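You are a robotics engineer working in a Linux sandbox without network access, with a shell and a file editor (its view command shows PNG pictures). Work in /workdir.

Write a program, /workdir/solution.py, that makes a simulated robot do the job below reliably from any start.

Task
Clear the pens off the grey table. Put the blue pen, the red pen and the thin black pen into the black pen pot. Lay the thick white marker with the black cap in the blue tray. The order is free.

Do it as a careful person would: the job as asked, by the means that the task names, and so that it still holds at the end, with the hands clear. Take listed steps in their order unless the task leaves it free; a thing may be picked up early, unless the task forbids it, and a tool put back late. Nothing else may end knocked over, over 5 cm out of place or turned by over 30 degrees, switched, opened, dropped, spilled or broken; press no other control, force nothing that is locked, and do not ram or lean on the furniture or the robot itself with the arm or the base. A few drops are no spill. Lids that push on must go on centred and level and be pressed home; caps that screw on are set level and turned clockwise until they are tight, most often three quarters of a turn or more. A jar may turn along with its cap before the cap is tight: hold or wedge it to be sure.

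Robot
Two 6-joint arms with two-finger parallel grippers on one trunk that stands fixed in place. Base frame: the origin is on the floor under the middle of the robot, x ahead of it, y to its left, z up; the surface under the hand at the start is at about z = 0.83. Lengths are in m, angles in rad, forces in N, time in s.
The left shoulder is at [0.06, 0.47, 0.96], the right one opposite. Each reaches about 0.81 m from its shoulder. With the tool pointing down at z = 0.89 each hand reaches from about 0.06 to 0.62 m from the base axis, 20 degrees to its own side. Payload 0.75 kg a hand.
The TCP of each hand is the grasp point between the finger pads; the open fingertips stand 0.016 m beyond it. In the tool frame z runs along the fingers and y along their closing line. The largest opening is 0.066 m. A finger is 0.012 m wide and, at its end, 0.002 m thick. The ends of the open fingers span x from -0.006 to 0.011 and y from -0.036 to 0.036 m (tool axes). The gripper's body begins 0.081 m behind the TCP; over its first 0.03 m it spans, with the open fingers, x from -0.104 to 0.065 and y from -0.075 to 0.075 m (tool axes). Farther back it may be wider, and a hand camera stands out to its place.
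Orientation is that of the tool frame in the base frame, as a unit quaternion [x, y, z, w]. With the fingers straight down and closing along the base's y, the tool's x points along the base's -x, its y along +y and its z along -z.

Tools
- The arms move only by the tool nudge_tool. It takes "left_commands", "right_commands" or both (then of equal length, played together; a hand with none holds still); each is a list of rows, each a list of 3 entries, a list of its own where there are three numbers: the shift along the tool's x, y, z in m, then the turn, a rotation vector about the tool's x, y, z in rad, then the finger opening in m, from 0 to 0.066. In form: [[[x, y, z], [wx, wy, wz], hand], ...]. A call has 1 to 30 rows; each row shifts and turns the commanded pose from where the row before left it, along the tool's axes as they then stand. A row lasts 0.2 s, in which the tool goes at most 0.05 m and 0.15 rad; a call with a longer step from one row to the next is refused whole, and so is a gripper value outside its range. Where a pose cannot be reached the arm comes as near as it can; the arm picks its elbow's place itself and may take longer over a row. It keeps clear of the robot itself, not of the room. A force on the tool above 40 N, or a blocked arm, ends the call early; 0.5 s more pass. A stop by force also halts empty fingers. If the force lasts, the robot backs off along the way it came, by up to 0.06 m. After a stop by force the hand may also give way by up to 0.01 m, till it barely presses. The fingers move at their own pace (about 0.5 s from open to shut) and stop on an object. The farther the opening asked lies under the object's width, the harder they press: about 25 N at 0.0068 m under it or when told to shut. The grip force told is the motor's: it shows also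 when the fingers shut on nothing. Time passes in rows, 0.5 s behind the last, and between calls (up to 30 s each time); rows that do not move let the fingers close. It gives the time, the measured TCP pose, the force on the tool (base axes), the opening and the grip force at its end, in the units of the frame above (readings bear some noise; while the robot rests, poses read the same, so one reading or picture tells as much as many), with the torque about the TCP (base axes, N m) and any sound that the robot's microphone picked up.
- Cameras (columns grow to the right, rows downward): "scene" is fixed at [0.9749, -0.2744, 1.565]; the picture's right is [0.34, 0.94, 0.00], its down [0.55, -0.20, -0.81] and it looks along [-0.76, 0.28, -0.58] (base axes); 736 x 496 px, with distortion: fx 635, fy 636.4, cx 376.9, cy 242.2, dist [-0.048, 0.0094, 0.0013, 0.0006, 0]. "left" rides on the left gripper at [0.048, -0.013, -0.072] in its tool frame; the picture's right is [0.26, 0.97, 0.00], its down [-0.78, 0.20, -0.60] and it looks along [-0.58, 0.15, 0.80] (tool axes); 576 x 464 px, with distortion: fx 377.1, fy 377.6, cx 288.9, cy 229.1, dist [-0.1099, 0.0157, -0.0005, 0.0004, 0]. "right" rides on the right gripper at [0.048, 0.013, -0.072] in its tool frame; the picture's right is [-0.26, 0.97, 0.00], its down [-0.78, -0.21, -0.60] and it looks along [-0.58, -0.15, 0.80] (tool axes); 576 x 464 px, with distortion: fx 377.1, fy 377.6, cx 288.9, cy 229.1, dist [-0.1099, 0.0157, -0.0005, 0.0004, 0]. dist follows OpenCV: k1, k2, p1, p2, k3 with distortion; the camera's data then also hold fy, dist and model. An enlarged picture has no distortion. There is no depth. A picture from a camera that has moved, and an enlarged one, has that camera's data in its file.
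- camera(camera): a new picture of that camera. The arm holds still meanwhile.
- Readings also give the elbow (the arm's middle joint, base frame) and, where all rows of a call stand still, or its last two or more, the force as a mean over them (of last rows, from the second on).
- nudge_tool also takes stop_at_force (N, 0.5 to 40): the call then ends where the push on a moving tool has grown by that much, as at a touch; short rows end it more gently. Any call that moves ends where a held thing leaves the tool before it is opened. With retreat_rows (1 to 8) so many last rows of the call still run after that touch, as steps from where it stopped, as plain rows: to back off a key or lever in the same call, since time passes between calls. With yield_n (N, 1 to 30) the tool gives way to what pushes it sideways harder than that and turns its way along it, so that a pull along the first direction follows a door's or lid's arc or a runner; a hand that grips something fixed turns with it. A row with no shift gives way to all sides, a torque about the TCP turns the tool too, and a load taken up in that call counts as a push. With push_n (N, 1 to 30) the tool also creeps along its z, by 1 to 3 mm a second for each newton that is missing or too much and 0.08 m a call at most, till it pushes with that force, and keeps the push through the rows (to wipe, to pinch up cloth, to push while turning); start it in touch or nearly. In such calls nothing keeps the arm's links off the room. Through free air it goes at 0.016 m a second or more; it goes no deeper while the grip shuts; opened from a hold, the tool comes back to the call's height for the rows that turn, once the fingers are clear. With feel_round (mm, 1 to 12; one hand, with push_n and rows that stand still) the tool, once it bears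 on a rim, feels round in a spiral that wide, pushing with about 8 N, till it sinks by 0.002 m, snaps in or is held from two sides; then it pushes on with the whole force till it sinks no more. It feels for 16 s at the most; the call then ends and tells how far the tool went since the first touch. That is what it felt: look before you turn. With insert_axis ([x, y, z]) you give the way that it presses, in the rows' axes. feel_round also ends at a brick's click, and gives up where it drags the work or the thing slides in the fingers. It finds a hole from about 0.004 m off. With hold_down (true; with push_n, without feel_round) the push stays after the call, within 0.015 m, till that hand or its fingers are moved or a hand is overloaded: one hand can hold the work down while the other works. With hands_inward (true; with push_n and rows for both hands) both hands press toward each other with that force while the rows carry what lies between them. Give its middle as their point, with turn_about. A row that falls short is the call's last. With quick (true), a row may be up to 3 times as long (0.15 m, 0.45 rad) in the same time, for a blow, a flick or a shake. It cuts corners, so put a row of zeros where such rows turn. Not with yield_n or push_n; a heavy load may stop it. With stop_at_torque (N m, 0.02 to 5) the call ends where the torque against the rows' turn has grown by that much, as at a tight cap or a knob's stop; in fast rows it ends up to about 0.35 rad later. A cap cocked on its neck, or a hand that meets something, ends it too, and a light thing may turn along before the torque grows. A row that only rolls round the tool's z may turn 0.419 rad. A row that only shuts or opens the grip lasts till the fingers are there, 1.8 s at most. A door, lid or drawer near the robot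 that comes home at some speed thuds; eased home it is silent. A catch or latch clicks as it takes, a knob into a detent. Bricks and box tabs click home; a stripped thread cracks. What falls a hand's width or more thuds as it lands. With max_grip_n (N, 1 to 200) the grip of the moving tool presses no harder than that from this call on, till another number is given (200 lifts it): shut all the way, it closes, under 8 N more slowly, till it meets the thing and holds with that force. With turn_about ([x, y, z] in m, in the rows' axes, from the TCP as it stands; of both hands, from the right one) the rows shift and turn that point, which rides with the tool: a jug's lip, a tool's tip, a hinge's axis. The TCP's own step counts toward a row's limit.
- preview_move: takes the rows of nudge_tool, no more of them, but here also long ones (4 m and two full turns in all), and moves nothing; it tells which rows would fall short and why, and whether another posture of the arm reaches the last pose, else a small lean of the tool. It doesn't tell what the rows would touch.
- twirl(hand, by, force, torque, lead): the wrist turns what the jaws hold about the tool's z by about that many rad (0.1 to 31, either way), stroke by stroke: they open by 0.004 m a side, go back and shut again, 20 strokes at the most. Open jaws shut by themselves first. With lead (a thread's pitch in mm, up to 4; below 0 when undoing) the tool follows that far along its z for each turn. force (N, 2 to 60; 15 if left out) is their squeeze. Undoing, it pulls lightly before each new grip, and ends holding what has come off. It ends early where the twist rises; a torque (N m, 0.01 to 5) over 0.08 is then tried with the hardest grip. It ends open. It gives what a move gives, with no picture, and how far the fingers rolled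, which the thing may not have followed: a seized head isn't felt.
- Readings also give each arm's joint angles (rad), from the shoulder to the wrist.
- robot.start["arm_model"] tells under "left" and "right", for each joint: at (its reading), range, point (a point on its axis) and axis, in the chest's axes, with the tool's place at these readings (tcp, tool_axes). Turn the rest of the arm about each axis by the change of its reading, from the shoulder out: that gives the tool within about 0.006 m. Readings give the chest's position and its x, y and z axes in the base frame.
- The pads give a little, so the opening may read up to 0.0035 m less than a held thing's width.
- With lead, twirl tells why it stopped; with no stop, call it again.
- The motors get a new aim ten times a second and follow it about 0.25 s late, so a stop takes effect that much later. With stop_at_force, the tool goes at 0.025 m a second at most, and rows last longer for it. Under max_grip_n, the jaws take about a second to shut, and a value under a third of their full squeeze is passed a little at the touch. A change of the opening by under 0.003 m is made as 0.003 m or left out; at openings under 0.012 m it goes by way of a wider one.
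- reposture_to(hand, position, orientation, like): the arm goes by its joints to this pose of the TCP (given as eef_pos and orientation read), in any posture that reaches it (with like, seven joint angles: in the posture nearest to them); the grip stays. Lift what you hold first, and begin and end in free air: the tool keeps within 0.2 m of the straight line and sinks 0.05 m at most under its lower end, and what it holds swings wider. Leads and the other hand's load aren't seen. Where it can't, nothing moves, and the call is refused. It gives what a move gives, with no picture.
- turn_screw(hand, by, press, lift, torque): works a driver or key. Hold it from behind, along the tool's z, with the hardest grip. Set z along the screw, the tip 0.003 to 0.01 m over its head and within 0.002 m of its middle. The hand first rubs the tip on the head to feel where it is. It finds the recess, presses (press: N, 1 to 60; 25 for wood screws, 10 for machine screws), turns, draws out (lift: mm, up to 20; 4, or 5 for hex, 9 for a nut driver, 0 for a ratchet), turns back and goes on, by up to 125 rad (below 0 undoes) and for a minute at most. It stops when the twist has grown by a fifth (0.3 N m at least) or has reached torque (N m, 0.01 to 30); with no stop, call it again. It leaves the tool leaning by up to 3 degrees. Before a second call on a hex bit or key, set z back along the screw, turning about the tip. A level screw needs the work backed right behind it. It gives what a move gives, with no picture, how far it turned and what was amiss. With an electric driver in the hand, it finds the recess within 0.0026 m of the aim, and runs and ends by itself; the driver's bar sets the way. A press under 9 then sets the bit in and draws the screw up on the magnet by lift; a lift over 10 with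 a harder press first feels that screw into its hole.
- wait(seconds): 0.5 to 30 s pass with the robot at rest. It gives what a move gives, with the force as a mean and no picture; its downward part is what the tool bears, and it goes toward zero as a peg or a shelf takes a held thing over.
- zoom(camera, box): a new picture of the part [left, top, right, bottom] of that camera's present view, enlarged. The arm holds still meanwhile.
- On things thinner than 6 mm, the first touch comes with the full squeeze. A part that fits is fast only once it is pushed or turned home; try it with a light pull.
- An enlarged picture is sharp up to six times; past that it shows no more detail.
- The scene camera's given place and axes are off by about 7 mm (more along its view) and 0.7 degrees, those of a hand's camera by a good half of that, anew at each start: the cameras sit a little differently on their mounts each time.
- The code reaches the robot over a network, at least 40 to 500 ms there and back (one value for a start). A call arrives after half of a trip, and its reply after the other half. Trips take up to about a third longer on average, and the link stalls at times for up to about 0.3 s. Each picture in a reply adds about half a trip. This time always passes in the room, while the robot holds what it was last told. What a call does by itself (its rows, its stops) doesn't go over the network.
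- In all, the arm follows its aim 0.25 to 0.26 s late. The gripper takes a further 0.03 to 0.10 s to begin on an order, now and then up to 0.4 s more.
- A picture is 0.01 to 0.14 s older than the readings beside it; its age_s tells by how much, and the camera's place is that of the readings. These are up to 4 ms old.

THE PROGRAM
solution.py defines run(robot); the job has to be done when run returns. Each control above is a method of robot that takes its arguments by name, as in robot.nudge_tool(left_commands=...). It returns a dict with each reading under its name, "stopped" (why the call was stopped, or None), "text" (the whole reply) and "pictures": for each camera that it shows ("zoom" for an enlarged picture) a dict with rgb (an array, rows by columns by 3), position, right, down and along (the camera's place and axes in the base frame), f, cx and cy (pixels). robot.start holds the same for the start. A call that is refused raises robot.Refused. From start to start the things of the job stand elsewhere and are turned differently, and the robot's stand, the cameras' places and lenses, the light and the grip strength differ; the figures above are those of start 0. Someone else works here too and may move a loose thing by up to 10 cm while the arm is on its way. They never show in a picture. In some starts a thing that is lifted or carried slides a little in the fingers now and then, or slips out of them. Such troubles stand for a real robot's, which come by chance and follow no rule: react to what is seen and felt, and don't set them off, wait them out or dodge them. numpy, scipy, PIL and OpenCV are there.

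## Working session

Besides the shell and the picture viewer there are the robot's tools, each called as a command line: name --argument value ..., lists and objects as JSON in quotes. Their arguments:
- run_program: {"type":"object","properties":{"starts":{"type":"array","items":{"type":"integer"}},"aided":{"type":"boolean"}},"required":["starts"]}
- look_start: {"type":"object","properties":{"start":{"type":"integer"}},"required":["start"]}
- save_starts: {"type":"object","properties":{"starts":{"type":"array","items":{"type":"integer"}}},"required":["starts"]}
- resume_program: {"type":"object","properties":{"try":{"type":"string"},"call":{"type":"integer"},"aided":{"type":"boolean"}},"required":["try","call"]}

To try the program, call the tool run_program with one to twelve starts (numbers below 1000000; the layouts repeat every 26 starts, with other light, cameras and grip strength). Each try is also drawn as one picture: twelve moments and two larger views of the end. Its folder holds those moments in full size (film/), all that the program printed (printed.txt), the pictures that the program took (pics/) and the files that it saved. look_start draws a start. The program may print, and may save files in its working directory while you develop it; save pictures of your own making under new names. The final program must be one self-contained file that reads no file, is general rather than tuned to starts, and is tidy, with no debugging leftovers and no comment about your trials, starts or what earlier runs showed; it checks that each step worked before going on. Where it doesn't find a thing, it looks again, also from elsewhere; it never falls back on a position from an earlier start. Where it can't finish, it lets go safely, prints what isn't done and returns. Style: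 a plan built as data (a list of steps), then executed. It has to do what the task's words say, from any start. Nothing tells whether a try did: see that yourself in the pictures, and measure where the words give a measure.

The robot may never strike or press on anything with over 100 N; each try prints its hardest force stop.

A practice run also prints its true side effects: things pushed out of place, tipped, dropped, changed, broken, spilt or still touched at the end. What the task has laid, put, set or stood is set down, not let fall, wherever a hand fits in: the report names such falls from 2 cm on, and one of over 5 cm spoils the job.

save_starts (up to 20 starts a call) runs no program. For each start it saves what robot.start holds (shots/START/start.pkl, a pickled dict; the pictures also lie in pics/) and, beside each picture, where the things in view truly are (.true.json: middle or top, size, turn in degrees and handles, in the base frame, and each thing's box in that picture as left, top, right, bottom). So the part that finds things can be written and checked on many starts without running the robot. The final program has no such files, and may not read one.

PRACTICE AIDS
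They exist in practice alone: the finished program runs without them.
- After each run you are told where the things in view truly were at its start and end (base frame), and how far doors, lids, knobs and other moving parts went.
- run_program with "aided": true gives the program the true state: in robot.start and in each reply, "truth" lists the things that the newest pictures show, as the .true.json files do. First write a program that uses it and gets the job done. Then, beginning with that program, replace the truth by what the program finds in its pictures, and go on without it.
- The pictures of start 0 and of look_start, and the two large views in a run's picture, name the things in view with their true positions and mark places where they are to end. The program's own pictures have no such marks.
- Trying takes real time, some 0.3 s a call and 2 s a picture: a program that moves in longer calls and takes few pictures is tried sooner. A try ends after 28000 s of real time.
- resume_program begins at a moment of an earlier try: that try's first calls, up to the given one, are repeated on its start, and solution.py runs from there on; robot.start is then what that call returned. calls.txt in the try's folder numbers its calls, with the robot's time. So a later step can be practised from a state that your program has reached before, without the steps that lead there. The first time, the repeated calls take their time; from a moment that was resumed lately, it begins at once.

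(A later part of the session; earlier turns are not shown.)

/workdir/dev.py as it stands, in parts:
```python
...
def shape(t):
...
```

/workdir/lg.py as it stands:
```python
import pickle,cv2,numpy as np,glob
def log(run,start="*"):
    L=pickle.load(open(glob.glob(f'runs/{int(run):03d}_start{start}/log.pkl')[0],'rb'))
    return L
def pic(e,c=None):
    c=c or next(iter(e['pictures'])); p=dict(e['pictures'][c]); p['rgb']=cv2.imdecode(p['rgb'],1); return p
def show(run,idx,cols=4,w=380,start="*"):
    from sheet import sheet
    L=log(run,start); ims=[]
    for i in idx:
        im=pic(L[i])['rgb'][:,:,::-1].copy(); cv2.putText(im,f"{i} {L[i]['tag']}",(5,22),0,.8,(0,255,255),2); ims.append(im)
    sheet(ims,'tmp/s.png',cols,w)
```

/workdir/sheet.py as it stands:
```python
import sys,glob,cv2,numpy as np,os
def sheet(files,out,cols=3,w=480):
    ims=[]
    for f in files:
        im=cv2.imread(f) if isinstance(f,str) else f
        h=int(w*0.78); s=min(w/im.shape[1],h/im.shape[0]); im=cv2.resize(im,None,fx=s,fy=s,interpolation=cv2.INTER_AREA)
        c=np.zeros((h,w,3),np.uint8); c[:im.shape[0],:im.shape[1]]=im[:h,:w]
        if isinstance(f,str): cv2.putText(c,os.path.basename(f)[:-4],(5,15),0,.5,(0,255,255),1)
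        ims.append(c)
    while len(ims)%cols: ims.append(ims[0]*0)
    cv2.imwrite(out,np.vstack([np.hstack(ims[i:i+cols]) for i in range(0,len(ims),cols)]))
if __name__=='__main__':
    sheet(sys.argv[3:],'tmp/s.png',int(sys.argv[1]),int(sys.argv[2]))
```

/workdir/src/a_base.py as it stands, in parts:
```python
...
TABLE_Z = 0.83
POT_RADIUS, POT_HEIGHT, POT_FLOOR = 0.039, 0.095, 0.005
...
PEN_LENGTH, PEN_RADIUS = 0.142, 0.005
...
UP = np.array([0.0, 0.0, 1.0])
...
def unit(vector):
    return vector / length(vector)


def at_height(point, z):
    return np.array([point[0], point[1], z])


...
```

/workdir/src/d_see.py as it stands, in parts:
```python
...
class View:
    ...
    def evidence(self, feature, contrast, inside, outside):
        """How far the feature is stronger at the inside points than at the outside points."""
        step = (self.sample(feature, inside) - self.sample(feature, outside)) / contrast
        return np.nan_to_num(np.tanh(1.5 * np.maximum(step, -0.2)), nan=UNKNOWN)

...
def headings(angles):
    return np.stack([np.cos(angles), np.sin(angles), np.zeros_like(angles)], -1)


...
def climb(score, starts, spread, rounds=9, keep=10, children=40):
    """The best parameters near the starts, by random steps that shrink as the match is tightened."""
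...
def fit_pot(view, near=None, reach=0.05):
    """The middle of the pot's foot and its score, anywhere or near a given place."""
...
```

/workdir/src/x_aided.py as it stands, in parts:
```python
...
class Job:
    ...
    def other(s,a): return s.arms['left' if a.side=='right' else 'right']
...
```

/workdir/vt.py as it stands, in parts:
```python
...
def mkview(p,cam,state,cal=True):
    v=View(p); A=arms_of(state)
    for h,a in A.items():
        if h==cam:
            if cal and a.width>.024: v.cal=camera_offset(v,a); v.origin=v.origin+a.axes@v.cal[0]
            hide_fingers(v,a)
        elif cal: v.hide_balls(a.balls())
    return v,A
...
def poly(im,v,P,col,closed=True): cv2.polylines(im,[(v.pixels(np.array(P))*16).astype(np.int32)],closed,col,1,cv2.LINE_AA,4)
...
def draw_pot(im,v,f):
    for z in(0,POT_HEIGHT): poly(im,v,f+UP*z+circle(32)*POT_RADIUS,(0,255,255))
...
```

View /workdir/tmp/s.png

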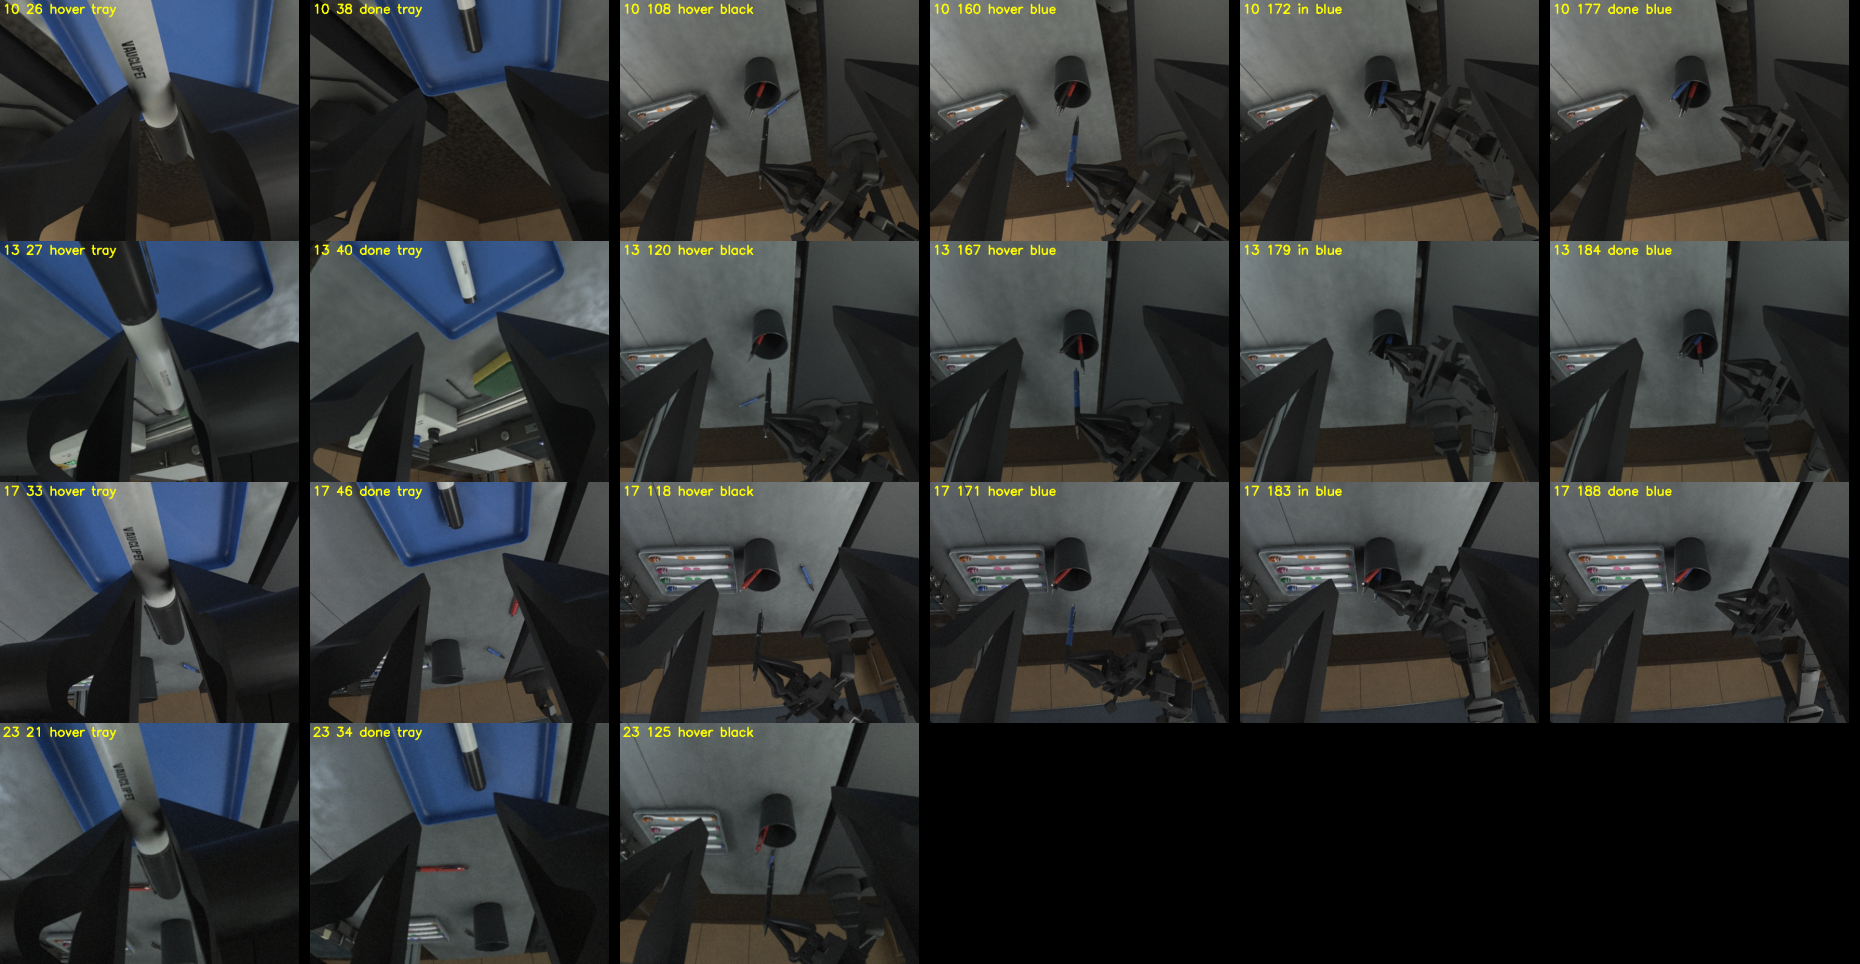

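```bash
cd /workdir && cat >> src/d_see.py <<'EOF'


# ---------------------------------------------------------------- a pen over the pot

def note_change(view, before):
    """Give the view a map of what has changed since an earlier view from the same place."""
    change = view.colour - before.colour
    change = np.abs(change - np.nanmedian(change[::4, ::4], axis=(0, 1))).max(2)
    view.maps["change"] = np.where(np.isnan(view.maps["white"]), np.nan, change).astype(np.float32)


def newcomer_score(view, ends, directions, places, slack):
    """How well something as thin as a pen has come into the view at these places along each line."""
    across = np.cross(directions, ends - view.origin)
    across /= np.linalg.norm(across, axis=1, keepdims=True)
    line = ends[:, None] + places[:, None] * directions[:, None]
    inner, outer = across[:, None] * 0.5 * PEN_RADIUS, across[:, None] * (1.6 + slack) * PEN_RADIUS
    sides = [view.evidence("change", 0.3, line + side * inner, line + side * outer) for side in (1, -1)]
    return (0.7 * np.minimum(*sides) + 0.3 * np.maximum(*sides)).mean(1)


def fit_hanging_pen(views, tip, direction):
    """The lower tip of a held pen, its direction from there and its score, near what is expected."""
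    first = unit(np.cross(direction, [1.0, 0.0, 0.0]))
    sideways = np.array([first, np.cross(direction, first)])

    def lines(values):
        directions = direction + values[:, 3:] @ sideways
        return tip + values[:, :3], directions / np.linalg.norm(directions, axis=1, keepdims=True)

    def matches(values, slack):
        return np.array([newcomer_score(view, *lines(values), np.linspace(0.014, 0.08, 12), slack)
                         - 0.4 * newcomer_score(view, *lines(values), np.linspace(-0.03, 0.0, 6), slack)
                         for view in views])

    def score(values, slack):
        return matches(values, slack).sum(0) - 0.02 * np.sum((values / spread) ** 2, axis=1)

    spread = np.array([0.018, 0.018, 0.011, 0.12, 0.12])
    guesses = np.random.default_rng(0).normal(size=(6000, 5)) * spread
    best, _ = climb(score, guesses[np.argsort(-score(guesses, 1))[:10]], 0.4 * spread, rounds=11)
    tips, directions = lines(best[None])
    return tips[0], directions[0], matches(best[None], 0)[:, 0]


def standing_pen_score(view, pot):
    """How well the view shows that a pen has come to lean on the pot's rim."""
    top, foot = (grid.ravel() for grid in np.meshgrid(np.arange(72) * np.pi / 36, np.linspace(-1.3, 1.3, 13)))
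    rims = pot + headings(top) * (POT_RADIUS - 0.008) + UP * POT_HEIGHT
    directions = rims - (pot - headings(top + foot) * (POT_RADIUS - 0.006) + UP * POT_FLOOR)
    directions /= np.linalg.norm(directions, axis=1, keepdims=True)
    return newcomer_score(view, rims, directions, np.linspace(-0.012, 0.022, 8), 0.3).max()
EOF
cat > vh.py <<'EOF'
from vt import *
from lg import log,pic
from sheet import sheet
PINCH=np.array([.005,0,.0125]); ims=[]
for run,st in eval(sys.argv[1]):
  L=log(run,st); bg={}; cur={}
  for i,e in enumerate(L):
    if not e['pictures'] or e['name']=='start': continue
    cam=next(iter(e['pictures'])); w=e['tag'].split(' ')[0]
    if cam=='scene':
        if e['truth']: TR=e['truth']
        continue
    if w=='bg': bg[cam=='zoom']=mkview(pic(e),cam,e['state'])[0]; cur={}
    if w in('hover','done') and 'tray' not in e['tag']:
        v,A=mkview(pic(e),cam,e['state']); note_change(v,bg[cam=='zoom'])
        tp=[t for t in TR if t['name']=='pen pot']; pot=at_height(tp[0]['centre'],TABLE_Z) if tp else pot
        f,sc=fit_pot(v,pot,.06); v.origin=v.origin+pot-f; v.sc=sc; v.err=f-pot; cur[cam=='zoom']=v
        if cam!='zoom': holder=A['left' if cam=='right' else 'right']
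        if w=='done':
            print(st,i,e['tag'],'standing %.2f'%standing_pen_score(v,pot),'pot %.2f'%sc)
            im=cv2.cvtColor(np.clip(np.nan_to_num(v.maps['change'],nan=.1)*400,0,255).astype(np.uint8),cv2.COLOR_GRAY2BGR); draw_pot(im,v,pot); ims.append(im[60:330,150:480])
        elif cam=='zoom':
            g=[x for x in L[:i] if x['tag'].startswith('shut')][-1]; R=Rotation.from_quat(g['state'][holder.side+'_orientation']).as_matrix(); d=R.T@unit(at_height(-R[:,0],0))
            tip=holder.tcp+holder.axes@(PINCH+d*.114); D=-holder.axes@d
            t=max([t for t in TR if t['name']=='pen'],key=lambda t:t['centre'][2]); out=''
            for V in([cur[0]],[cur[1]],[cur[0],cur[1]]):
                T,U,m=fit_hanging_pen(V,tip,D); out+=f" | {np.round((T+U*.071-t['centre'])*1000)} {np.round(m,2)}"
            print(st,i,e['tag'],'pot %.2f %.2f'%(cur[0].sc,cur[1].sc),'kin',np.round((tip+D*.071-t['centre'])*1000),out)
            for v in cur.values():
                im=cv2.cvtColor(np.clip(np.nan_to_num(v.maps['change'],nan=.1)*400,0,255).astype(np.uint8),cv2.COLOR_GRAY2BGR); draw_pot(im,v,pot); poly(im,v,[T,T+U*.11],(0,0,255)); ims.append(im)
sheet(ims,'tmp/s.png',9,200)
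EOF
python3 vh.py "[(7,10),(7,13),(7,17),(7,23)]"
```

```text
10 66 hover red pot 0.84 0.91 kin [  5.  10. -14.]  | [ -2.  24. -13.] [1.05] | [  5.   3. -12.] [1.03] | [-7.  3. -9.] [0.95 0.82]
10 82 done red standing 1.00 pot 0.77
10 109 hover black pot 0.79 0.84 kin [ 7. 10. -9.]  | [-6. 13. -5.] [1.05] | [ 4.  1. -9.] [1.] | [-7.  3. -4.] [1.03 0.83]
10 125 done black standing 0.88 pot 0.80
10 161 hover blue pot 0.80 0.85 kin [ 5.  8. -7.]  | [ -7.   6. -11.] [0.85] | [ 3.  1. -6.] [1.02] | [-7.  2. -6.] [0.78 0.89]
10 177 done blue standing 1.00 pot 0.75
13 78 hover red pot 0.77 0.86 kin [-4.  8. -1.]  | [ 7.  8. -7.] [1.02] | [-1. -2. -5.] [1.02] | [ 4. -3. -8.] [0.93 1.01]
13 94 done red standing 0.96 pot 0.73
13 121 hover black pot 0.82 0.86 kin [-2.  3. -6.]  | [-5.  4. -4.] [1.] | [-4. -2. -4.] [1.03] | [-6.  1. -3.] [0.98 1.02]
13 137 done black standing 1.00 pot 0.85
13 168 hover blue pot 0.88 0.84 kin [-6.  7. -7.]  | [-5. 27. -4.] [1.01] | [  3.  -3. -10.] [1.01] | [-7.  4. -2.] [1.06 1.  ]
13 184 done blue standing 0.94 pot 0.83
17 73 hover red pot 0.76 0.80 kin [-5. -9.  5.]  | [-0.  1.  8.] [1.05] | [-2. -3.  7.] [1.02] | [-1. -2.  7.] [1.03 1.03]
17 89 done red standing 1.00 pot 0.67
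17 119 hover black pot 0.69 0.76 kin [-8. -7. -9.]  | [ 0.  8. -2.] [0.79] | [ 2.  2. -3.] [1.04] | [-0. -0.  1.] [0.79 1.03]
17 135 done black standing 0.97 pot 0.62
17 172 hover blue pot 0.65 0.75 kin [-7. -9.  3.]  | [ 1.  2. 11.] [0.98] | [-16.  -9.   7.] [0.93] | [-2.  0.  2.] [0.88 0.85]
17 188 done blue standing 0.79 pot 0.55
23 81 hover red pot 0.65 0.94 kin [-9. -0. -8.]  | [12. -5. -7.] [0.91] | [-2.  5. -8.] [1.04] | [12. -0. -3.] [0.85 0.87]
23 97 done red standing 0.63 pot 0.62
23 126 hover black pot 0.71 0.92 kin [-7. -1. -2.]  | [ 13.  -3. -10.] [1.] | [ 2.  2. -2.] [1.01] | [14. -2.  6.] [0.87 0.99]
23 142 done black standing 0.65 pot 0.62
```

View /workdir/tmp/s.png

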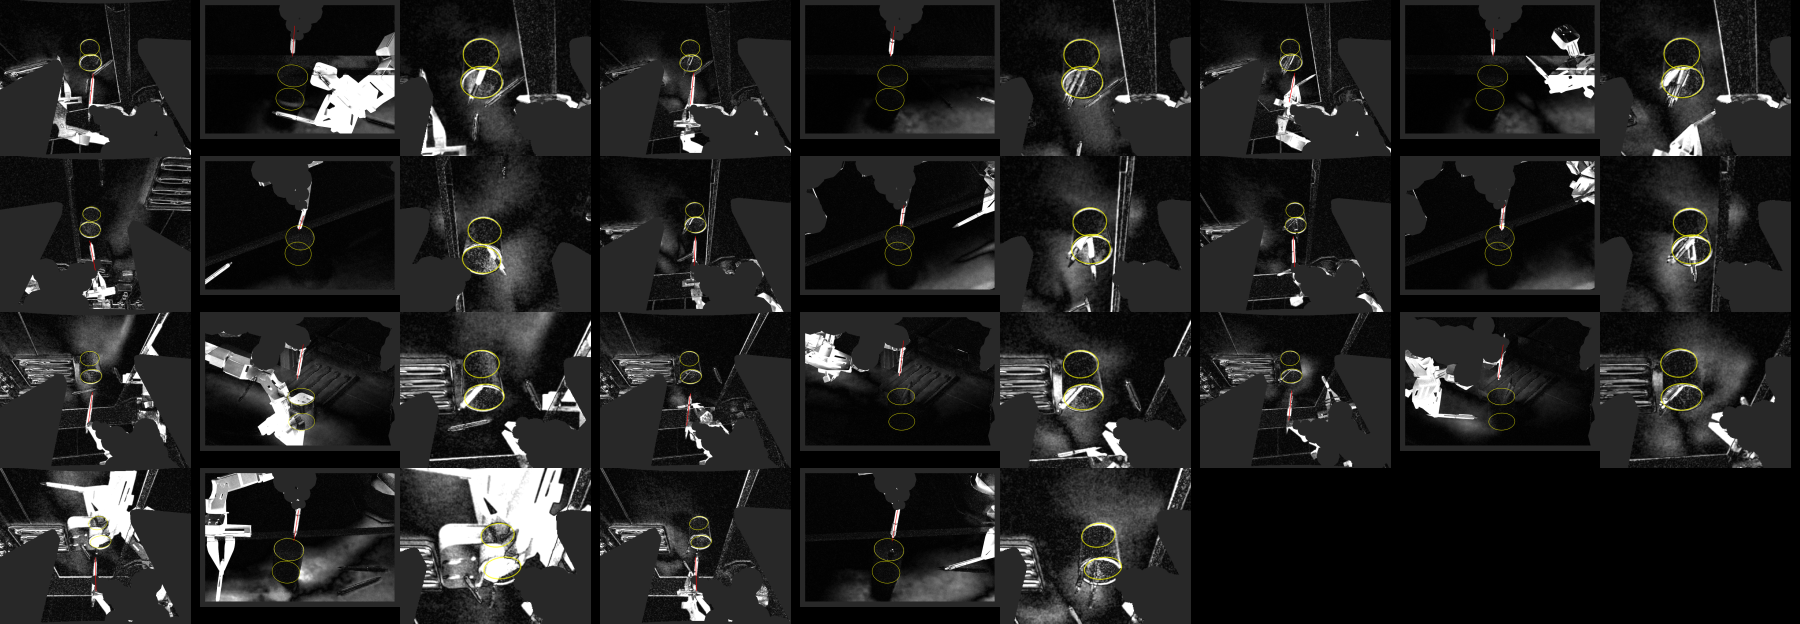

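```bash
cd /workdir && cat > tmp/t.py <<'EOF'
import sys; sys.path.insert(0,'.')
from vt import *
from lg import log,pic
for st in(10,17):
  L=log(7,st); last=None
  for i,e in enumerate(L):
    if e['pictures'] and e['name']=='camera' and 'scene' not in e['pictures'] and e['tag'].split()[0] in('bg','hover','in','done') and 'tray' not in e['tag']:
        p=pic(e); g=cv2.cvtColor(p['rgb'],cv2.COLOR_RGB2GRAY).astype(np.float32)[:180]
        s=cv2.phaseCorrelate(last,g)[0] if last is not None and 'bg' not in e['tag'] else None; last=g
        print(st,i,e['tag'],np.round(p['position'],4),np.round(p['along'],4),p.get('age_s'),s and np.round(s,2))
EOF
python3 tmp/t.py
```

```text
10 58 bg red [ 0.2792 -0.276   1.2379] [ 0.1561  0.7127 -0.6839] 0.102 None
10 65 hover red [ 0.2789 -0.2746  1.2388] [ 0.1546  0.7141 -0.6829] 0.097 [-0.96 -1.23]
10 77 in red [ 0.2791 -0.2742  1.2387] [ 0.1543  0.7138 -0.6832] 0.11 [ 0.1  -0.05]
10 82 done red [ 0.2792 -0.2741  1.2386] [ 0.1541  0.7136 -0.6835] 0.105 [-0.03  0.1 ]
10 103 bg black [ 0.2797 -0.2754  1.2398] [ 0.1566  0.7096 -0.6871] 0.091 None
10 108 hover black [ 0.2797 -0.2751  1.2408] [ 0.1563  0.7104 -0.6862] 0.098 [-0.21 -0.7 ]
10 120 in black [ 0.2798 -0.2747  1.241 ] [ 0.1547  0.7105 -0.6865] 0.103 [-0.5  -0.26]
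10 125 done black [ 0.2798 -0.2748  1.2408] [ 0.1541  0.7102 -0.687 ] 0.101 [-0.23  0.1 ]
10 154 bg blue [ 0.2803 -0.2756  1.2383] [ 0.16    0.7131 -0.6825] 0.102 None
10 160 hover blue [ 0.2801 -0.2745  1.2388] [ 0.157   0.7145 -0.6819] 0.105 [-0.67 -0.66]
10 172 in blue [ 0.2803 -0.2741  1.2387] [ 0.1562  0.7143 -0.6822] 0.089 [-0.18 -0.06]
10 177 done blue [ 0.2803 -0.274   1.2386] [ 0.1559  0.7142 -0.6824] 0.103 [-0.17  0.04]
17 66 bg red [ 0.4311 -0.2957  1.1869] [-0.0595  0.8289 -0.5563] 0.036 None
17 72 hover red [ 0.4314 -0.295   1.1873] [-0.059   0.8302 -0.5544] 0.027 [ 0.96 -1.64]
17 84 in red [ 0.4321 -0.2945  1.1872] [-0.0592  0.8308 -0.5534] 0.021 [ 0.25 -0.78]
17 89 done red [ 0.4322 -0.2943  1.187 ] [-0.0594  0.8309 -0.5533] 0.046 [-0.01 -0.01]
17 113 bg black [ 0.4299 -0.2957  1.1881] [-0.0583  0.8274 -0.5586] 0.041 None
17 118 hover black [ 0.4304 -0.2947  1.1885] [-0.0581  0.8286 -0.5568] 0.043 [ 1.08 -1.63]
17 130 in black [ 0.4309 -0.2942  1.1882] [-0.0587  0.829  -0.5562] 0.037 [ 0.07 -0.46]
17 135 done black [ 0.4309 -0.2941  1.1882] [-0.0589  0.829  -0.5562] 0.042 [-0.03 -0.02]
17 166 bg blue [ 0.4311 -0.2947  1.1877] [-0.0555  0.8293 -0.5561] 0.041 None
17 171 hover blue [ 0.4312 -0.2939  1.1883] [-0.0555  0.8302 -0.5548] 0.017 [ 0.5  -1.35]
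17 183 in blue [ 0.4315 -0.2934  1.1878] [-0.057   0.8302 -0.5546] 0.029 [-0.47 -0.13]
17 188 done blue [ 0.4318 -0.2933  1.1878] [-0.0578  0.8301 -0.5547] 0.016 [-0.21  0.07]
```

```bash
cd /workdir && cp -r src tmp/src_ctx2 && cat > src/a_base.py <<'EOF'
"""Put the three pens into the pen pot and lay the marker in the blue tray.

Things are found by fitting their known shapes to the pictures: first in the scene camera's, then
from close by in a hand camera's. Heights are settled by touch. A pen is taken near one end with
slanted fingers, turned upright and stood in the pot while the other hand's camera watches.
"""
from collections import Counter, deque
from dataclasses import dataclass
from itertools import product
from typing import Callable

import cv2
import numpy as np
from scipy.spatial.transform import Rotation

# ---------------------------------------------------------------- dimensions (m) and small helpers

TABLE_Z, TABLE_DEPTH = 0.83, 0.4
POT_RADIUS, POT_HEIGHT, POT_FLOOR = 0.039, 0.095, 0.003
TRAY_LENGTH, TRAY_WIDTH, TRAY_HEIGHT, TRAY_FLOOR = 0.215, 0.17, 0.022, 0.002
PEN_LENGTH, PEN_RADIUS = 0.142, 0.005
MARKER_LENGTH, MARKER_RADIUS = 0.135, 0.009
FULL_OPENING = 0.066
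UP = np.array([0.0, 0.0, 1.0])
DEGREE = np.pi / 180


def spin(vector):
    return cv2.Rodrigues(np.asarray(vector, float))[0]


def spin_of(matrix):
    return Rotation.from_matrix(matrix).as_rotvec()


def heading(angles):
    """The level unit vector of each angle."""
    return np.stack([np.cos(angles), np.sin(angles), np.zeros_like(angles)], -1)


def circle(count):
    return heading(np.arange(count) * 2 * np.pi / count)


def bearing(vector):
    return np.arctan2(vector[1], vector[0])


def length(vector):
    return float(np.linalg.norm(vector))


def unit(vectors):
    return vectors / np.linalg.norm(vectors, axis=-1, keepdims=True)


def at_height(point, z):
    return np.array([point[0], point[1], z])


def shortfall(value, wanted):
    """A cost that is 0 from the wanted value up and 1 at nothing."""
    return max(0.0, 1 - value / wanted) ** 2


class Trouble(Exception):
    """A step did not go as it should."""

EOF
cat > src/d_see.py <<'EOF'

# ---------------------------------------------------------------- pictures

SEARCH_AREA = ((0.15, 0.68), (-0.68, 0.56))
UNKNOWN = 0.3  # Evidence runs up to 1 for a full match; what is hidden counts this much.


class View:
    """A picture without distortion, as maps of features that are NaN where the view is blocked."""

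    def __init__(self, picture):
        self.origin = np.array(picture["position"], float)
        self.axes = np.column_stack([picture["right"], picture["down"], picture["along"]])
        self.focal, self.middle = picture["f"], np.array([picture["cx"] + 20, picture["cy"] + 20])
        lens = np.array([[self.focal, 0, picture["cx"]],
                         [0, picture.get("fy", self.focal), picture["cy"]], [0, 0, 1]], float)
        pinhole = np.array([[self.focal, 0, self.middle[0]], [0, self.focal, self.middle[1]], [0, 0, 1]])
        rows, columns = picture["rgb"].shape[:2]
        maps = cv2.initUndistortRectifyMap(lens, np.array(picture.get("dist", np.zeros(5)), float), None,
                                           pinhole, (columns + 40, rows + 40), cv2.CV_32FC1)
        smooth = cv2.GaussianBlur(picture["rgb"].astype(np.float32), (0, 0), 0.6)
        self.colour = np.log(cv2.remap(smooth, *maps, cv2.INTER_LINEAR, borderValue=(np.nan,) * 3) + 10)
        red, green, blue = self.colour.transpose(2, 0, 1)
        most, least = self.colour.max(2), self.colour.min(2)
        self.maps = {"red": red - np.maximum(green, blue), "blue": blue - red,
                     "white": least, "black": 0.5 * least - 1.5 * most}

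    def pixels(self, points):
        seen = (points - self.origin).astype(np.float32) @ self.axes.astype(np.float32)
        return seen[..., :2] * (self.focal / np.maximum(seen[..., 2:], 1e-3)) + self.middle.astype(np.float32)

    def sample(self, feature, points):
        where = np.clip(self.pixels(points).reshape(-1, 2), -9, 9999).astype(np.float32)
        block = np.resize(where, (len(where) // 1024 + 1, 1024, 2))
        values = cv2.remap(self.maps[feature], block, None, cv2.INTER_LINEAR, borderValue=np.nan)
        return values.ravel()[:len(where)].reshape(points.shape[:-1])

    def evidence(self, feature, contrast, inside, outside):
        """How far the feature is stronger at the inside points than at the outside points."""
        step = (self.sample(feature, inside) - self.sample(feature, outside)) / contrast
        return np.nan_to_num(np.tanh(1.5 * np.maximum(step, -0.2)), nan=UNKNOWN)

    def stands_out(self, feature, contrast, lines, inner, outer):
        """The evidence for a band along each line: stronger than the ground on both its sides."""
        sides = [self.evidence(feature, contrast, lines + side * inner, lines + side * outer) for side in (1, -1)]
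        return (0.7 * np.minimum(*sides) + 0.3 * np.maximum(*sides)).mean(1)

    def grain(self, points):
        """The width of a pixel at these points."""
        return np.linalg.norm(points - self.origin, axis=-1) / self.focal

    def hide(self, points, margin, features=None):
        """Block out the convex hull of the points, and a margin of pixels round it."""
        points = points[(points - self.origin) @ self.axes[:, 2] > 0.015]
        if len(points) > 2:
            hull = cv2.convexHull(np.clip(self.pixels(points), -5000, 5000).astype(np.int32))
            mask = np.zeros(self.colour.shape[:2], np.uint8)
            cv2.fillConvexPoly(mask, hull, 1)
            cv2.polylines(mask, [hull], True, 1, 2 * margin + 1)
            for feature in features or self.maps:
                self.maps[feature][mask > 0] = np.nan

    def hide_balls(self, balls, margin=4):
        ring = circle(12)[:, :2] @ self.axes[:, :2].T
        for *centre, radius in balls:
            if (centre - self.origin) @ self.axes[:, 2] > radius:
                self.hide(centre + ring * radius, margin)

    def note_change(self, before):
        """Add a map of what has changed since an earlier view from nearly the same place."""
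        earlier = np.nan_to_num(before.colour + np.nanmedian((self.colour - before.colour)[::4, ::4], (0, 1)))
        window = np.ones((3, 3), np.uint8)
        change = np.maximum(self.colour - cv2.dilate(earlier, window), cv2.erode(earlier, window) - self.colour)
        blocked = np.isnan(self.maps["white"])
        self.maps["change"] = np.where(blocked, np.nan, change.max(2).clip(0)).astype(np.float32)


def table_grid(spacing, z):
    x, y = np.meshgrid(*(np.arange(low, high, spacing) for low, high in SEARCH_AREA))
    return np.column_stack([x.ravel(), y.ravel(), np.full(x.size, z)])


def climb(score, starts, spread, rounds=9, keep=10, children=40):
    """The best parameters near the starts, by random steps that shrink as the match is tightened."""
    chance = np.random.default_rng(0)
    best = np.atleast_2d(starts)
    for turn in range(rounds):
        steps = chance.normal(size=(keep * children, len(spread))) * spread * 0.72 ** turn
        cloud = np.vstack([best, np.resize(best, steps.shape) + steps])
        values = score(cloud, max(0.0, 1 - turn / (rounds - 4)))
        best = cloud[np.argsort(-values)[:keep]]
    return best[0], float(values.max())


def distinct(places, values, count, apart):
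    """Indices of the best few places that lie apart."""
    chosen, values = [], values.copy()
    while len(chosen) < count and np.isfinite(values).any():
        chosen.append(np.argmax(values))
        values[np.linalg.norm((places - places[chosen[-1]])[:, :2], axis=1) < apart] = -np.inf
    return chosen


def finger_corners(opening, side):
    """Corners of a finger's end, of its root and of its carrier in the tool frame."""
    return np.array([[x, side * (opening / 2 + y), z]
                     for z, xs, ys in ((0.0145, (-0.001, 0.0075), (0.0, 0.004)),
                                       (-0.045, (-0.019, 0.0195), (0.005, 0.03)),
                                       (-0.06, (-0.022, 0.022), (0.005, 0.03)))
                     for x in xs for y in ys])


def camera_offset(view, arm):
    """How far a hand's camera sits from its stated place, from the outline of the open fingers."""
    edges, outward = [], []
    for side in (1, -1):
        corners = finger_corners(arm.width, side)
        for first, normal in ((0, [-1, -side, 0]), (3, [1, side, 0])):
            edges += [corners[first] + (corners[first + 4] - corners[first]) * share
                      for share in np.linspace(0.03, 0.4, 10)]
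            outward += [normal] * 10
    edges, outward = arm.tcp + np.array(edges) @ arm.axes.T, np.array(outward) @ arm.axes.T

    def score(offsets, slack):
        points, reach = edges - (offsets @ view.axes.T)[:, None], outward * (0.0004 + 0.0015 * slack)
        return (view.evidence("black", 0.6, points - reach, points + reach).mean(1)
                - 0.01 * np.sum((offsets / 0.003) ** 2, axis=1))

    offset, value = climb(score, np.zeros(3), np.full(3, 0.002))
    return arm.axes.T @ view.axes @ offset, value


# ---------------------------------------------------------------- finding pens and the marker

@dataclass(frozen=True)
class Kind:
    """A kind of stick. Places along it count from its middle toward the point or the cap."""
    name: str
    length: float
    radius: float
    sections: tuple  # The barrel and the black part, each as (feature, full contrast, from, to).
    steps: tuple  # The barrel's feature ends sharply: (full contrast, at this place, and at this).


def pen_kind(colour, contrast, last_step):
    return Kind(f"{colour} pen", PEN_LENGTH, PEN_RADIUS,
                ((colour, contrast, -0.060, 0.019), ("black", 0.45, 0.023, 0.053)),
                (contrast, -0.0625, last_step))


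RED_PEN, BLUE_PEN = pen_kind("red", 0.5, 0.021), pen_kind("blue", 0.5, 0.021)
BLACK_PEN = pen_kind("black", 0.45, 0.056)
MARKER = Kind("marker", MARKER_LENGTH, MARKER_RADIUS,
              (("white", 0.3, -0.058, 0.016), ("black", 0.6, 0.022, 0.064)), (1.0, -0.061, 0.019))
PENS = (RED_PEN, BLUE_PEN, BLACK_PEN)


@dataclass
class Stick:
    """A pen or the marker where it was seen."""
    kind: Kind
    centre: np.ndarray
    direction: np.ndarray
    score: float = 0.0

    def balls(self):
        along = np.linspace(-0.5, 0.5, 25)[:, None] * (self.kind.length - 2 * self.kind.radius)
        return np.column_stack([self.centre + along * self.direction, np.full(25, self.kind.radius)])

    def lies_like(self, other, within):
        return length((self.centre - other.centre)[:2]) < within and abs(self.direction @ other.direction) > 0.985


def stick_score(view, kind, centres, directions, slack, spacing=0.004):
    """How well the picture shows such a stick at each pose: each section stands out from both
    its sides, the barrel ends where it should, and nothing of the sort goes on beyond the ends."""
    across = unit(np.cross(directions, centres - view.origin))
    facing = np.cross(directions, across) * kind.radius
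    margin = (np.maximum(1.2 * view.grain(centres), 0.0012) + slack * 0.003)[:, None, None]
    inner = across[:, None] * np.maximum(kind.radius - margin, 0.2 * kind.radius)
    outer = across[:, None] * (kind.radius + 1.4 * margin)

    def axis(places, lift=0.0):
        return (centres + lift * facing)[:, None] + np.asarray(places)[:, None] * directions[:, None]

    barrel, black = (view.stands_out(feature, contrast, axis(np.linspace(a, b, int((b - a) / spacing) + 2)),
                                     inner, outer) for feature, contrast, a, b in kind.sections)
    steps, overrun = [], []
    for way, place, (feature, contrast, _, _) in zip((-1, 1), kind.steps[1:], kind.sections):
        line = axis([place] * 6, 0.9) + across[:, None] * kind.radius * np.resize([-0.45, 0, 0.45], (6, 1))
        reach = way * directions[:, None] * (margin * np.repeat([1, 2], 3)[:, None] + slack * 0.002)
        steps.append(view.evidence(kind.sections[0][0], kind.steps[0], line - reach, line + reach).mean(1))
        beyond = axis(way * (kind.length / 2 + np.array([0.008, 0.016, 0.024]) + slack * 0.006))
        overrun.append(np.maximum(view.stands_out(feature, contrast, beyond, inner, outer) - UNKNOWN, 0))
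    return (0.35 * barrel + 0.15 * black + 0.15 * np.minimum(barrel, black)
            + 0.2 * np.mean(steps, 0) + 0.15 * np.min(steps, 0) - 0.4 * np.sum(overrun, 0))


def doubt(view, kind, centres, directions):
    """What speaks against a stick at each pose: ground round it that isn't plain and, for a black
    one seen from afar, a bearing straight from the camera, as the grooves of upright posts have."""
    half = kind.length / 2
    spots = [(along, side * (kind.radius + gap)) for along in np.linspace(-half, half, 7)
             for side in (1, -1) for gap in (0.011, 0.015, 0.02, 0.026)]
    spots += [(end * (half + gap), side) for end in (1, -1) for gap in (0.012, 0.025)
              for side in np.linspace(-0.016, 0.016, 9)]
    along, side = np.array(spots).T[..., None]
    points = centres[:, None] + along * directions[:, None] + side * np.cross(directions, UP)[:, None]
    shade = view.sample("blue" if kind == BLUE_PEN else "black", points)
    usual = np.sort(shade, axis=1)[np.arange(len(shade)), np.isfinite(shade).sum(1) // 2 - 1]
    clutter = np.nan_to_num(np.clip(np.abs(shade - usual[:, None]) / 0.15 - 1, 0, 1), nan=0.1).mean(1)
    if kind != BLACK_PEN or view.origin[2] < TABLE_Z + 0.3:
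        return 0.7 * clutter
    skew = np.cross(unit((centres - view.origin) * [1, 1, 0]), directions)[:, 2]
    return 1.2 * clutter + 0.3 * np.exp(-(skew / 0.14) ** 4)


def stick_guesses(view, kind):
    """The likeliest rough poses of such a stick on the table."""
    cells = table_grid(0.012, TABLE_Z + kind.radius)
    cells = cells[np.linalg.norm(cells - view.origin, axis=1) < 3 * (view.origin[2] - TABLE_Z)]
    grid = cells[:, None] + np.array(list(product(range(4), range(4), [0]))) * 0.003
    ring = circle(8)[:, :2] @ view.axes[:, :2].T * (2.2 * kind.radius)
    centres = []
    for feature, contrast, a, b in kind.sections:
        steps = view.sample(feature, grid)[..., None] - view.sample(feature, grid[..., None, :] + ring)
        strength = np.sort(np.clip(np.nan_to_num(steps / contrast), 0, 2))[..., 2:6].mean(2)
        centres += [grid[cell, strength[cell].argmax()] - circle(40) * (a + b) / 2
                    for cell in np.argsort(-strength.max(1))[:400] if strength[cell].max() > 0.2]
    if not centres:
        return []
    centres, directions = np.vstack(centres), np.tile(circle(40), (len(centres), 1))
    values = stick_score(view, kind, centres, directions, 1, 0.014) - doubt(view, kind, centres, directions)
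    return [Stick(kind, centres[index], directions[index])
            for index in distinct(centres + 0.05 * directions, values, 8, 0.02)]


def fit_stick(view, guess, hand=None, trust=0.0):
    """The stick near a guess, to which trust holds it. For a hand's camera, hand is the TCP: the
    table's height is known there within some millimetres, and its slope within some degrees."""
    kind, yaw = guess.kind, bearing(guess.direction)
    level = TABLE_Z + kind.radius
    frame = np.array([heading(yaw), heading(yaw + np.pi / 2)])

    def poses(values):
        turn, stretch, slope = values[:, 2:].T
        centres = at_height(guess.centre, level) + values[:, :2] @ frame
        directions = heading(yaw + turn) * np.cos(slope)[:, None] + UP * np.sin(slope)[:, None]
        return view.origin + (centres - view.origin) * (1 + stretch[:, None]), directions

    def score(values, slack):
        centres, directions = poses(values)
        match = stick_score(view, kind, centres, directions, slack)
        if hand is None:
            return match
        along = np.sum(((hand - centres) * directions)[:, :2], axis=1).clip(-0.07, 0.07)
        nearest = centres + directions * along[:, None]
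        play = 0.005 + 0.05 * np.linalg.norm((nearest - hand)[:, :2], axis=1)
        strayed = np.column_stack([(centres - guess.centre) @ frame.T / [0.008, 0.012], values[:, 2] / 0.07])
        return match - 0.015 * (((nearest[:, 2] - level) / play) ** 2 + (values[:, 4] / 0.06) ** 2
                                + trust * np.sum(strayed ** 2, axis=1))

    loose = 0 if hand is None else 1
    best, value = climb(score, np.zeros(5), np.array([0.006, 0.006, 0.07, 0.04 * loose, 0.04 * loose]),
                        rounds=9 + 3 * loose)
    centres, directions = poses(best[None])
    return Stick(kind, centres[0], directions[0], value)


def stick_candidates(view, kind, hand=None):
    sticks = [fit_stick(view, guess, hand) for guess in stick_guesses(view, kind)]
    for stick in sticks:
        stick.score -= doubt(view, kind, stick.centre[None], stick.direction[None])[0]
    return sticks


# ---------------------------------------------------------------- finding the table, the pot and the tray

def front_edge(view, low, high):
    """Points along the table's front edge, where it turns bright between these x, or None."""
    y = np.linspace(*SEARCH_AREA[1], 100)

    def line(values):
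        return np.stack(np.broadcast_arrays(values[:, :1] + values[:, 1:] * y, y, TABLE_Z), -1)

    def score(values, slack):
        reach = np.array([0.004 + 0.002 * slack, 0, 0])
        step = view.sample("white", line(values) + reach) - view.sample("white", line(values) - reach)
        return np.nansum(np.clip(step, -0.5, 0.5), axis=1) / (0.5 * np.isfinite(step).sum(1) + 3)

    guesses = np.array(list(product(np.arange(low, high, 0.003), np.linspace(-0.1, 0.1, 15))))
    best, value = climb(score, guesses[np.argmax(score(guesses, 1))], np.array([0.002, 0.01]))
    return line(best[None])[0] if value > 0.45 else None


def pot_score(view, feet, slack):
    """How well the picture shows the pot standing on each of these points."""
    toward = view.origin - feet
    azimuth = np.arctan2(toward[:, 1], toward[:, 0])[:, None]
    graze = np.arccos(np.minimum(POT_RADIUS / np.linalg.norm(toward[:, :2], axis=1), 0.9))[:, None]
    margin = (np.maximum(1.5 * view.grain(feet), 0.0012) + slack * 0.006)[:, None, None]
    fan, ladder = np.linspace(-1, 1, 11), np.linspace(0.1, 0.9, 6) * POT_HEIGHT

    def edge(angles, heights, inside, outside, contrast=0.5):
        radial, axis = heading(angles), feet[:, None] + UP * np.asarray(heights)[..., None]
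        return view.evidence("black", contrast, axis + radial * (POT_RADIUS + inside),
                             axis + radial * (POT_RADIUS + outside)).mean(1)

    foot = edge(azimuth + fan * graze, 0.0, -1.5 * margin, 1.5 * margin)
    walls = [edge(azimuth + side * graze + 0 * ladder, ladder, -margin, margin) for side in (1, -1)]
    far_rim = edge(azimuth + np.pi + fan * 1.3, POT_HEIGHT, -0.002 - 1.5 * margin, 1.5 * margin)
    mouth = edge(azimuth + fan * 1.2, POT_HEIGHT, -0.002 - 1.5 * margin, -0.001, contrast=0.3)
    lip = edge(azimuth + np.pi + fan * 1.3, POT_HEIGHT, -0.002 - 1.5 * margin, -0.001, contrast=0.3)
    return 0.3 * foot + 0.15 * np.sum(walls, 0) + 0.2 * np.maximum(far_rim, lip) + 0.2 * mouth


def fit_pot(view, near=None, reach=0.13):
    """The middle of the pot's foot, anywhere or near a given place, or None if it isn't shown."""
    grid = table_grid(0.008, TABLE_Z)
    if near is not None:
        grid = grid[np.linalg.norm((grid - near)[:, :2], axis=1) < reach]

    def feet(values):
        places = np.column_stack([values[:, :2], np.full(len(values), TABLE_Z)])
        return view.origin + (places - view.origin) * (1 + values[:, 2:])

    def score(values, slack):
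        return pot_score(view, feet(values), slack) - 0.01 * ((feet(values)[:, 2] - TABLE_Z) / 0.01) ** 2

    fits = [climb(score, [*guess[:2], 0], np.array([0.005, 0.005, 0.015]))
            for guess in grid[distinct(grid, pot_score(view, grid, 1), 4, 0.02)]]
    best, value = max(fits, key=lambda fit: fit[1], default=(None, 0))
    return feet(best[None])[0] if value > 0.55 else None


@dataclass
class Tray:
    centre: np.ndarray
    yaw: float  # Of its long side.

    def room(self, points):
        """How far all the points lie inside its walls."""
        within = np.abs((points - self.centre) @ spin(UP * self.yaw))[:, :2]
        return np.min([TRAY_LENGTH / 2, TRAY_WIDTH / 2] - within)

    def balls(self):
        """Balls along its walls."""
        corners = np.array([[1, 1], [1, -1], [-1, -1], [-1, 1], [1, 1]]) * [TRAY_LENGTH / 2, TRAY_WIDTH / 2]
        walls = np.vstack([np.linspace(a, b, 22) for a, b in zip(corners, corners[1:])])
        points = self.centre + walls @ spin(UP * self.yaw).T[:2] + UP * (TRAY_HEIGHT - 0.006)
        return np.column_stack([points, np.full(len(points), 0.006)])


def tray_score(view, poses, slack):
    """How well the picture shows the blue tray at each pose (x, y, yaw of its long side)."""
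    centres = poses * [1, 1, 0] + UP * TABLE_Z
    margin = (np.maximum(2 * view.grain(centres), 0.005) + slack * 0.014)[:, None, None]
    edges = []
    for quarter in range(4):
        out, along = (heading(poses[:, 2] + turns * np.pi / 2)[:, None] for turns in (quarter, quarter + 1))
        depth, breadth = (TRAY_WIDTH, TRAY_LENGTH) if quarter % 2 else (TRAY_LENGTH, TRAY_WIDTH)
        edge = centres[:, None] + out * depth / 2 + along * breadth * np.linspace(-0.42, 0.42, 8)[:, None]
        edge = edge + UP * TRAY_HEIGHT * (np.sum((edge - view.origin) * out, axis=2, keepdims=True) > 0)
        edges.append(view.evidence("blue", 0.4, edge - out * margin, edge + out * margin).mean(1))
    return np.mean(edges, 0)


def fit_tray(view):
    """The blue tray, or None if it isn't shown."""
    grid = table_grid(0.015, TABLE_Z)
    blue = np.nan_to_num(view.sample("blue", grid), nan=np.inf)
    grid = grid[blue > np.percentile(np.append(blue[np.isfinite(blue)], 0), 20) + 0.2]
    guesses = np.array([[x, y, yaw] for x, y, _ in grid for yaw in np.arange(15) * np.pi / 15] + [[0.0] * 3])
    fits = [climb(lambda poses, slack: tray_score(view, poses, slack), guess, np.array([0.01, 0.01, 0.1]))
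            for guess in guesses[distinct(guesses, tray_score(view, guesses, 1), 3, 0.03)]]
    best, value = max(fits, key=lambda fit: fit[1])
    return Tray(at_height(best, TABLE_Z), best[2]) if value > 0.55 else None


# ---------------------------------------------------------------- a pen over the pot

def newcomer_score(view, starts, directions, places, slack):
    """How well something as thin as a pen has come into the view at these places along each line."""
    across = unit(np.cross(directions, starts - view.origin))[:, None] * PEN_RADIUS
    return view.stands_out("change", 0.25, starts[:, None] + places[:, None] * directions[:, None],
                           0.4 * across, (1.6 + slack) * across)


def fit_hanging_pen(views, tip, direction):
    """The lower tip of a pen that has just been lowered, near where it is expected, or None."""
    first = unit(np.cross(direction, [1.0, 0.0, 0.0]))
    sideways = np.array([first, np.cross(direction, first)])
    spread = np.array([0.02, 0.02, 0.011, 0.12, 0.12])

    def matches(values, slack):
        line = tip + values[:, :3], unit(direction + values[:, 3:] @ sideways)
        return np.array([newcomer_score(view, *line, np.linspace(0.014, 0.06, 10), slack)
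                         - 0.5 * newcomer_score(view, *line, np.linspace(-0.03, 0.0, 6), slack) for view in views])

    def score(values, slack):
        return matches(values, slack).sum(0) - 0.02 * np.sum((values / spread) ** 2, axis=1)

    guesses = np.random.default_rng(0).normal(size=(8000, 5)) * spread
    best, _ = climb(score, guesses[np.argsort(-score(guesses, 1))[:10]], 0.4 * spread, rounds=11)
    return tip + best[:3] if matches(best[None], 0).max() > 0.5 else None


def leaning_pen_score(view, pot):
    """How well the view shows that a pen has come to lean on the pot's rim."""
    top, skew = (grid.ravel() for grid in np.meshgrid(np.arange(72) * np.pi / 36, np.linspace(-1.3, 1.3, 13)))
    rims = pot + heading(top) * (POT_RADIUS - 0.008) + UP * POT_HEIGHT
    feet = pot - heading(top + skew) * (POT_RADIUS - 0.006) + UP * POT_FLOOR
    return newcomer_score(view, rims, unit(rims - feet), np.linspace(-0.012, 0.022, 8), 0.3).max()

EOF
grep -n "touch dz" runs/007*/printed.txt | cut -d: -f3-; grep -h -A9 "hover centre" runs/007_start13/printed.txt | cut -c1-150 | head -24
```

```text
  touch dz -7.4 lag 8.3 steps 5 [ 0.7 -0.1 12.5] [ 0.7  1.6 -7.4]
  touch dz -0.6 lag 6.4 steps 3 [-1.4  0.7 20.3]
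  touch dz 4.2 lag 7.2 steps 2 [-16.4  13.2   5.4] [ 1.8 -1.5  4.2]
  touch dz 6.3 lag 9.2 steps 1 [ 1.2  4.4 13.6] [ 0.1 -0.1  6.3]
  touch dz 6.4 lag 8.9 steps 7 [ 4.5 -0.2 10.2] [ 5.9 -3.5  6.4]
  touch dz -5.3 lag 5.5 steps 6 [-0.6 -1.8 15.3] [ 1.8  2.6 -5.3]
  touch dz -2.1 lag 7.9 steps 4 [-2.4  2.5 21.6]
  touch dz -3.9 lag 6.9 steps 5 [ 0.9 -3.4 16.6] [ 1.   0.1 -3.9]
  touch dz 5.8 lag 7.1 steps 1 [-3.6  9.4 13.6] [ 1.  -2.4  5.8]
  touch dz -3.8 lag 7.9 steps 4 [-5.3 -2.6 17.7] [ 0.6 -1.1 -3.8]
  touch dz -4.0 lag 10.3 steps 11 [ 3.7  5.5 14.6] [ 6.5  5.2 -4. ]
  touch dz -2.8 lag 7.2 steps 4 [ 0.  -1.1 17.3]
  touch dz 3.1 lag 6.8 steps 2 [-3.1  8.3  5.4] [ 2.  -1.6  3.1]
  touch dz -0.9 lag 8.6 steps 4 [-6.7  3.8 12.4] [ 3.6 -1.5 -0.9]
  touch dz 1.1 lag 8.2 steps 3 [-1.9  3.3 12.6] [ 1.7 -2.3  1.1]
  touch dz 4.9 lag 11.0 steps 1 [ 4.3  6.1 13.3] [0.1 0.7 4.9]
  touch dz 1.9 lag 11.9 steps 4 [ 0.4 -1.8 22.4]
  touch dz 3.7 lag 8.2 steps 2 [ -7.9 -11.    7.4] [2.1 3.  3.7]
  touch dz 0.6 lag 5.7 steps 3 [-0.2 -5.   5.3] [-1.  -4.1  0.6]
  touch dz 3.6 lag 5.5 steps 1 [-5.8  4.5 13. ] [-1.1  2.1  3.6]
  touch dz 2.8 lag 7.7 steps 2 [ 1.9  4.4 14.7] [ 1.8 -0.5  2.8]
   hover centre err [ 2.8 -2.1  3.5] pred dir [ 0.93 -0.37  0.01] {'centre': [0.291, -0.407, 0.944], 'yaw': 157.0, 'tilt': 10, 'foot_top_z': [0.932, 0
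  touch dz -2.1 lag 7.9 steps 4 [-2.4  2.5 21.6]
   done centre err [   6.3   -2.  -140.9] pred dir [ 0.93 -0.38 -0.  ] {'centre': [0.293, -0.409, 0.843], 'yaw': 156.0, 'tilt': 18, 'foot_top_z': [0.8
red right cost 0.0 tilt 35 0
MOVED [ 0.365 -0.197  0.835] [0.285, -0.24, 0.836]
red right cost 0.0 tilt 35 0
  touch dz -3.9 lag 6.9 steps 5 [ 0.9 -3.4 16.6] [ 1.   0.1 -3.9]
  width 0.0081 [-0.8 -0.2  2. ]
  width 0.0081
   lifted centre err [ 1.8 -0.1  6. ] pred dir [-0.31  0.95  0.  ] {'centre': [0.286, -0.258, 0.927], 'yaw': -72.0, 'tilt': 74, 'foot_top_z': [0.918, 
--
   hover centre err [ 4.2 -7.8  1.1] pred dir [-0.13 -0.03 -0.99] {'centre': [0.277, -0.003, 1.05], 'yaw': 5.0, 'tilt': 87, 'foot_top_z': [0.979, 1.12
     0.93 [-1.1 -0.2  1.4] [1.2 3.6 6.5]
     0.89 [ 0.6 -1.5  1.3] [-0.5  4.4  5.4]
     0.86 [ 0.7 -1.2  2. ] [0.4 4.7 5.8]
     0.845 [ 1.4 -0.8  1.5] [0.1 4.7 5.9]
     0.838 [ 0.7 -1.3  1.6] [0.2 5.1 7.2]
     0.832 [ 0.2 -1.7  1.6] [0.1 3.8 5.9]
     0.826 [ 0.5 -1.2  5.1] [0.6 3.9 8.9]
     0.82 [ 2.1 -0.3 10.6] [ 0.4  4.6 11.6]
   in centre err [ 3.9 -6.7  2.9] pred dir [-0.11 -0.01 -0.99] {'centre': [0.269, -0.002, 0.904], 'yaw': 3.0, 'tilt': 87, 'foot_top_z': [0.833, 0.976]
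--
   hover centre err [ 2.3 -3.4  5.8] pred dir [-0.13  0.01 -0.99] {'centre': [0.274, 0.001, 1.057], 'yaw': 166.0, 'tilt': 86, 'foot_top_z': [0.986, 1.
     0.93 [-0.   1.3  5.1] [ 1.2 -3.   5.3]
```

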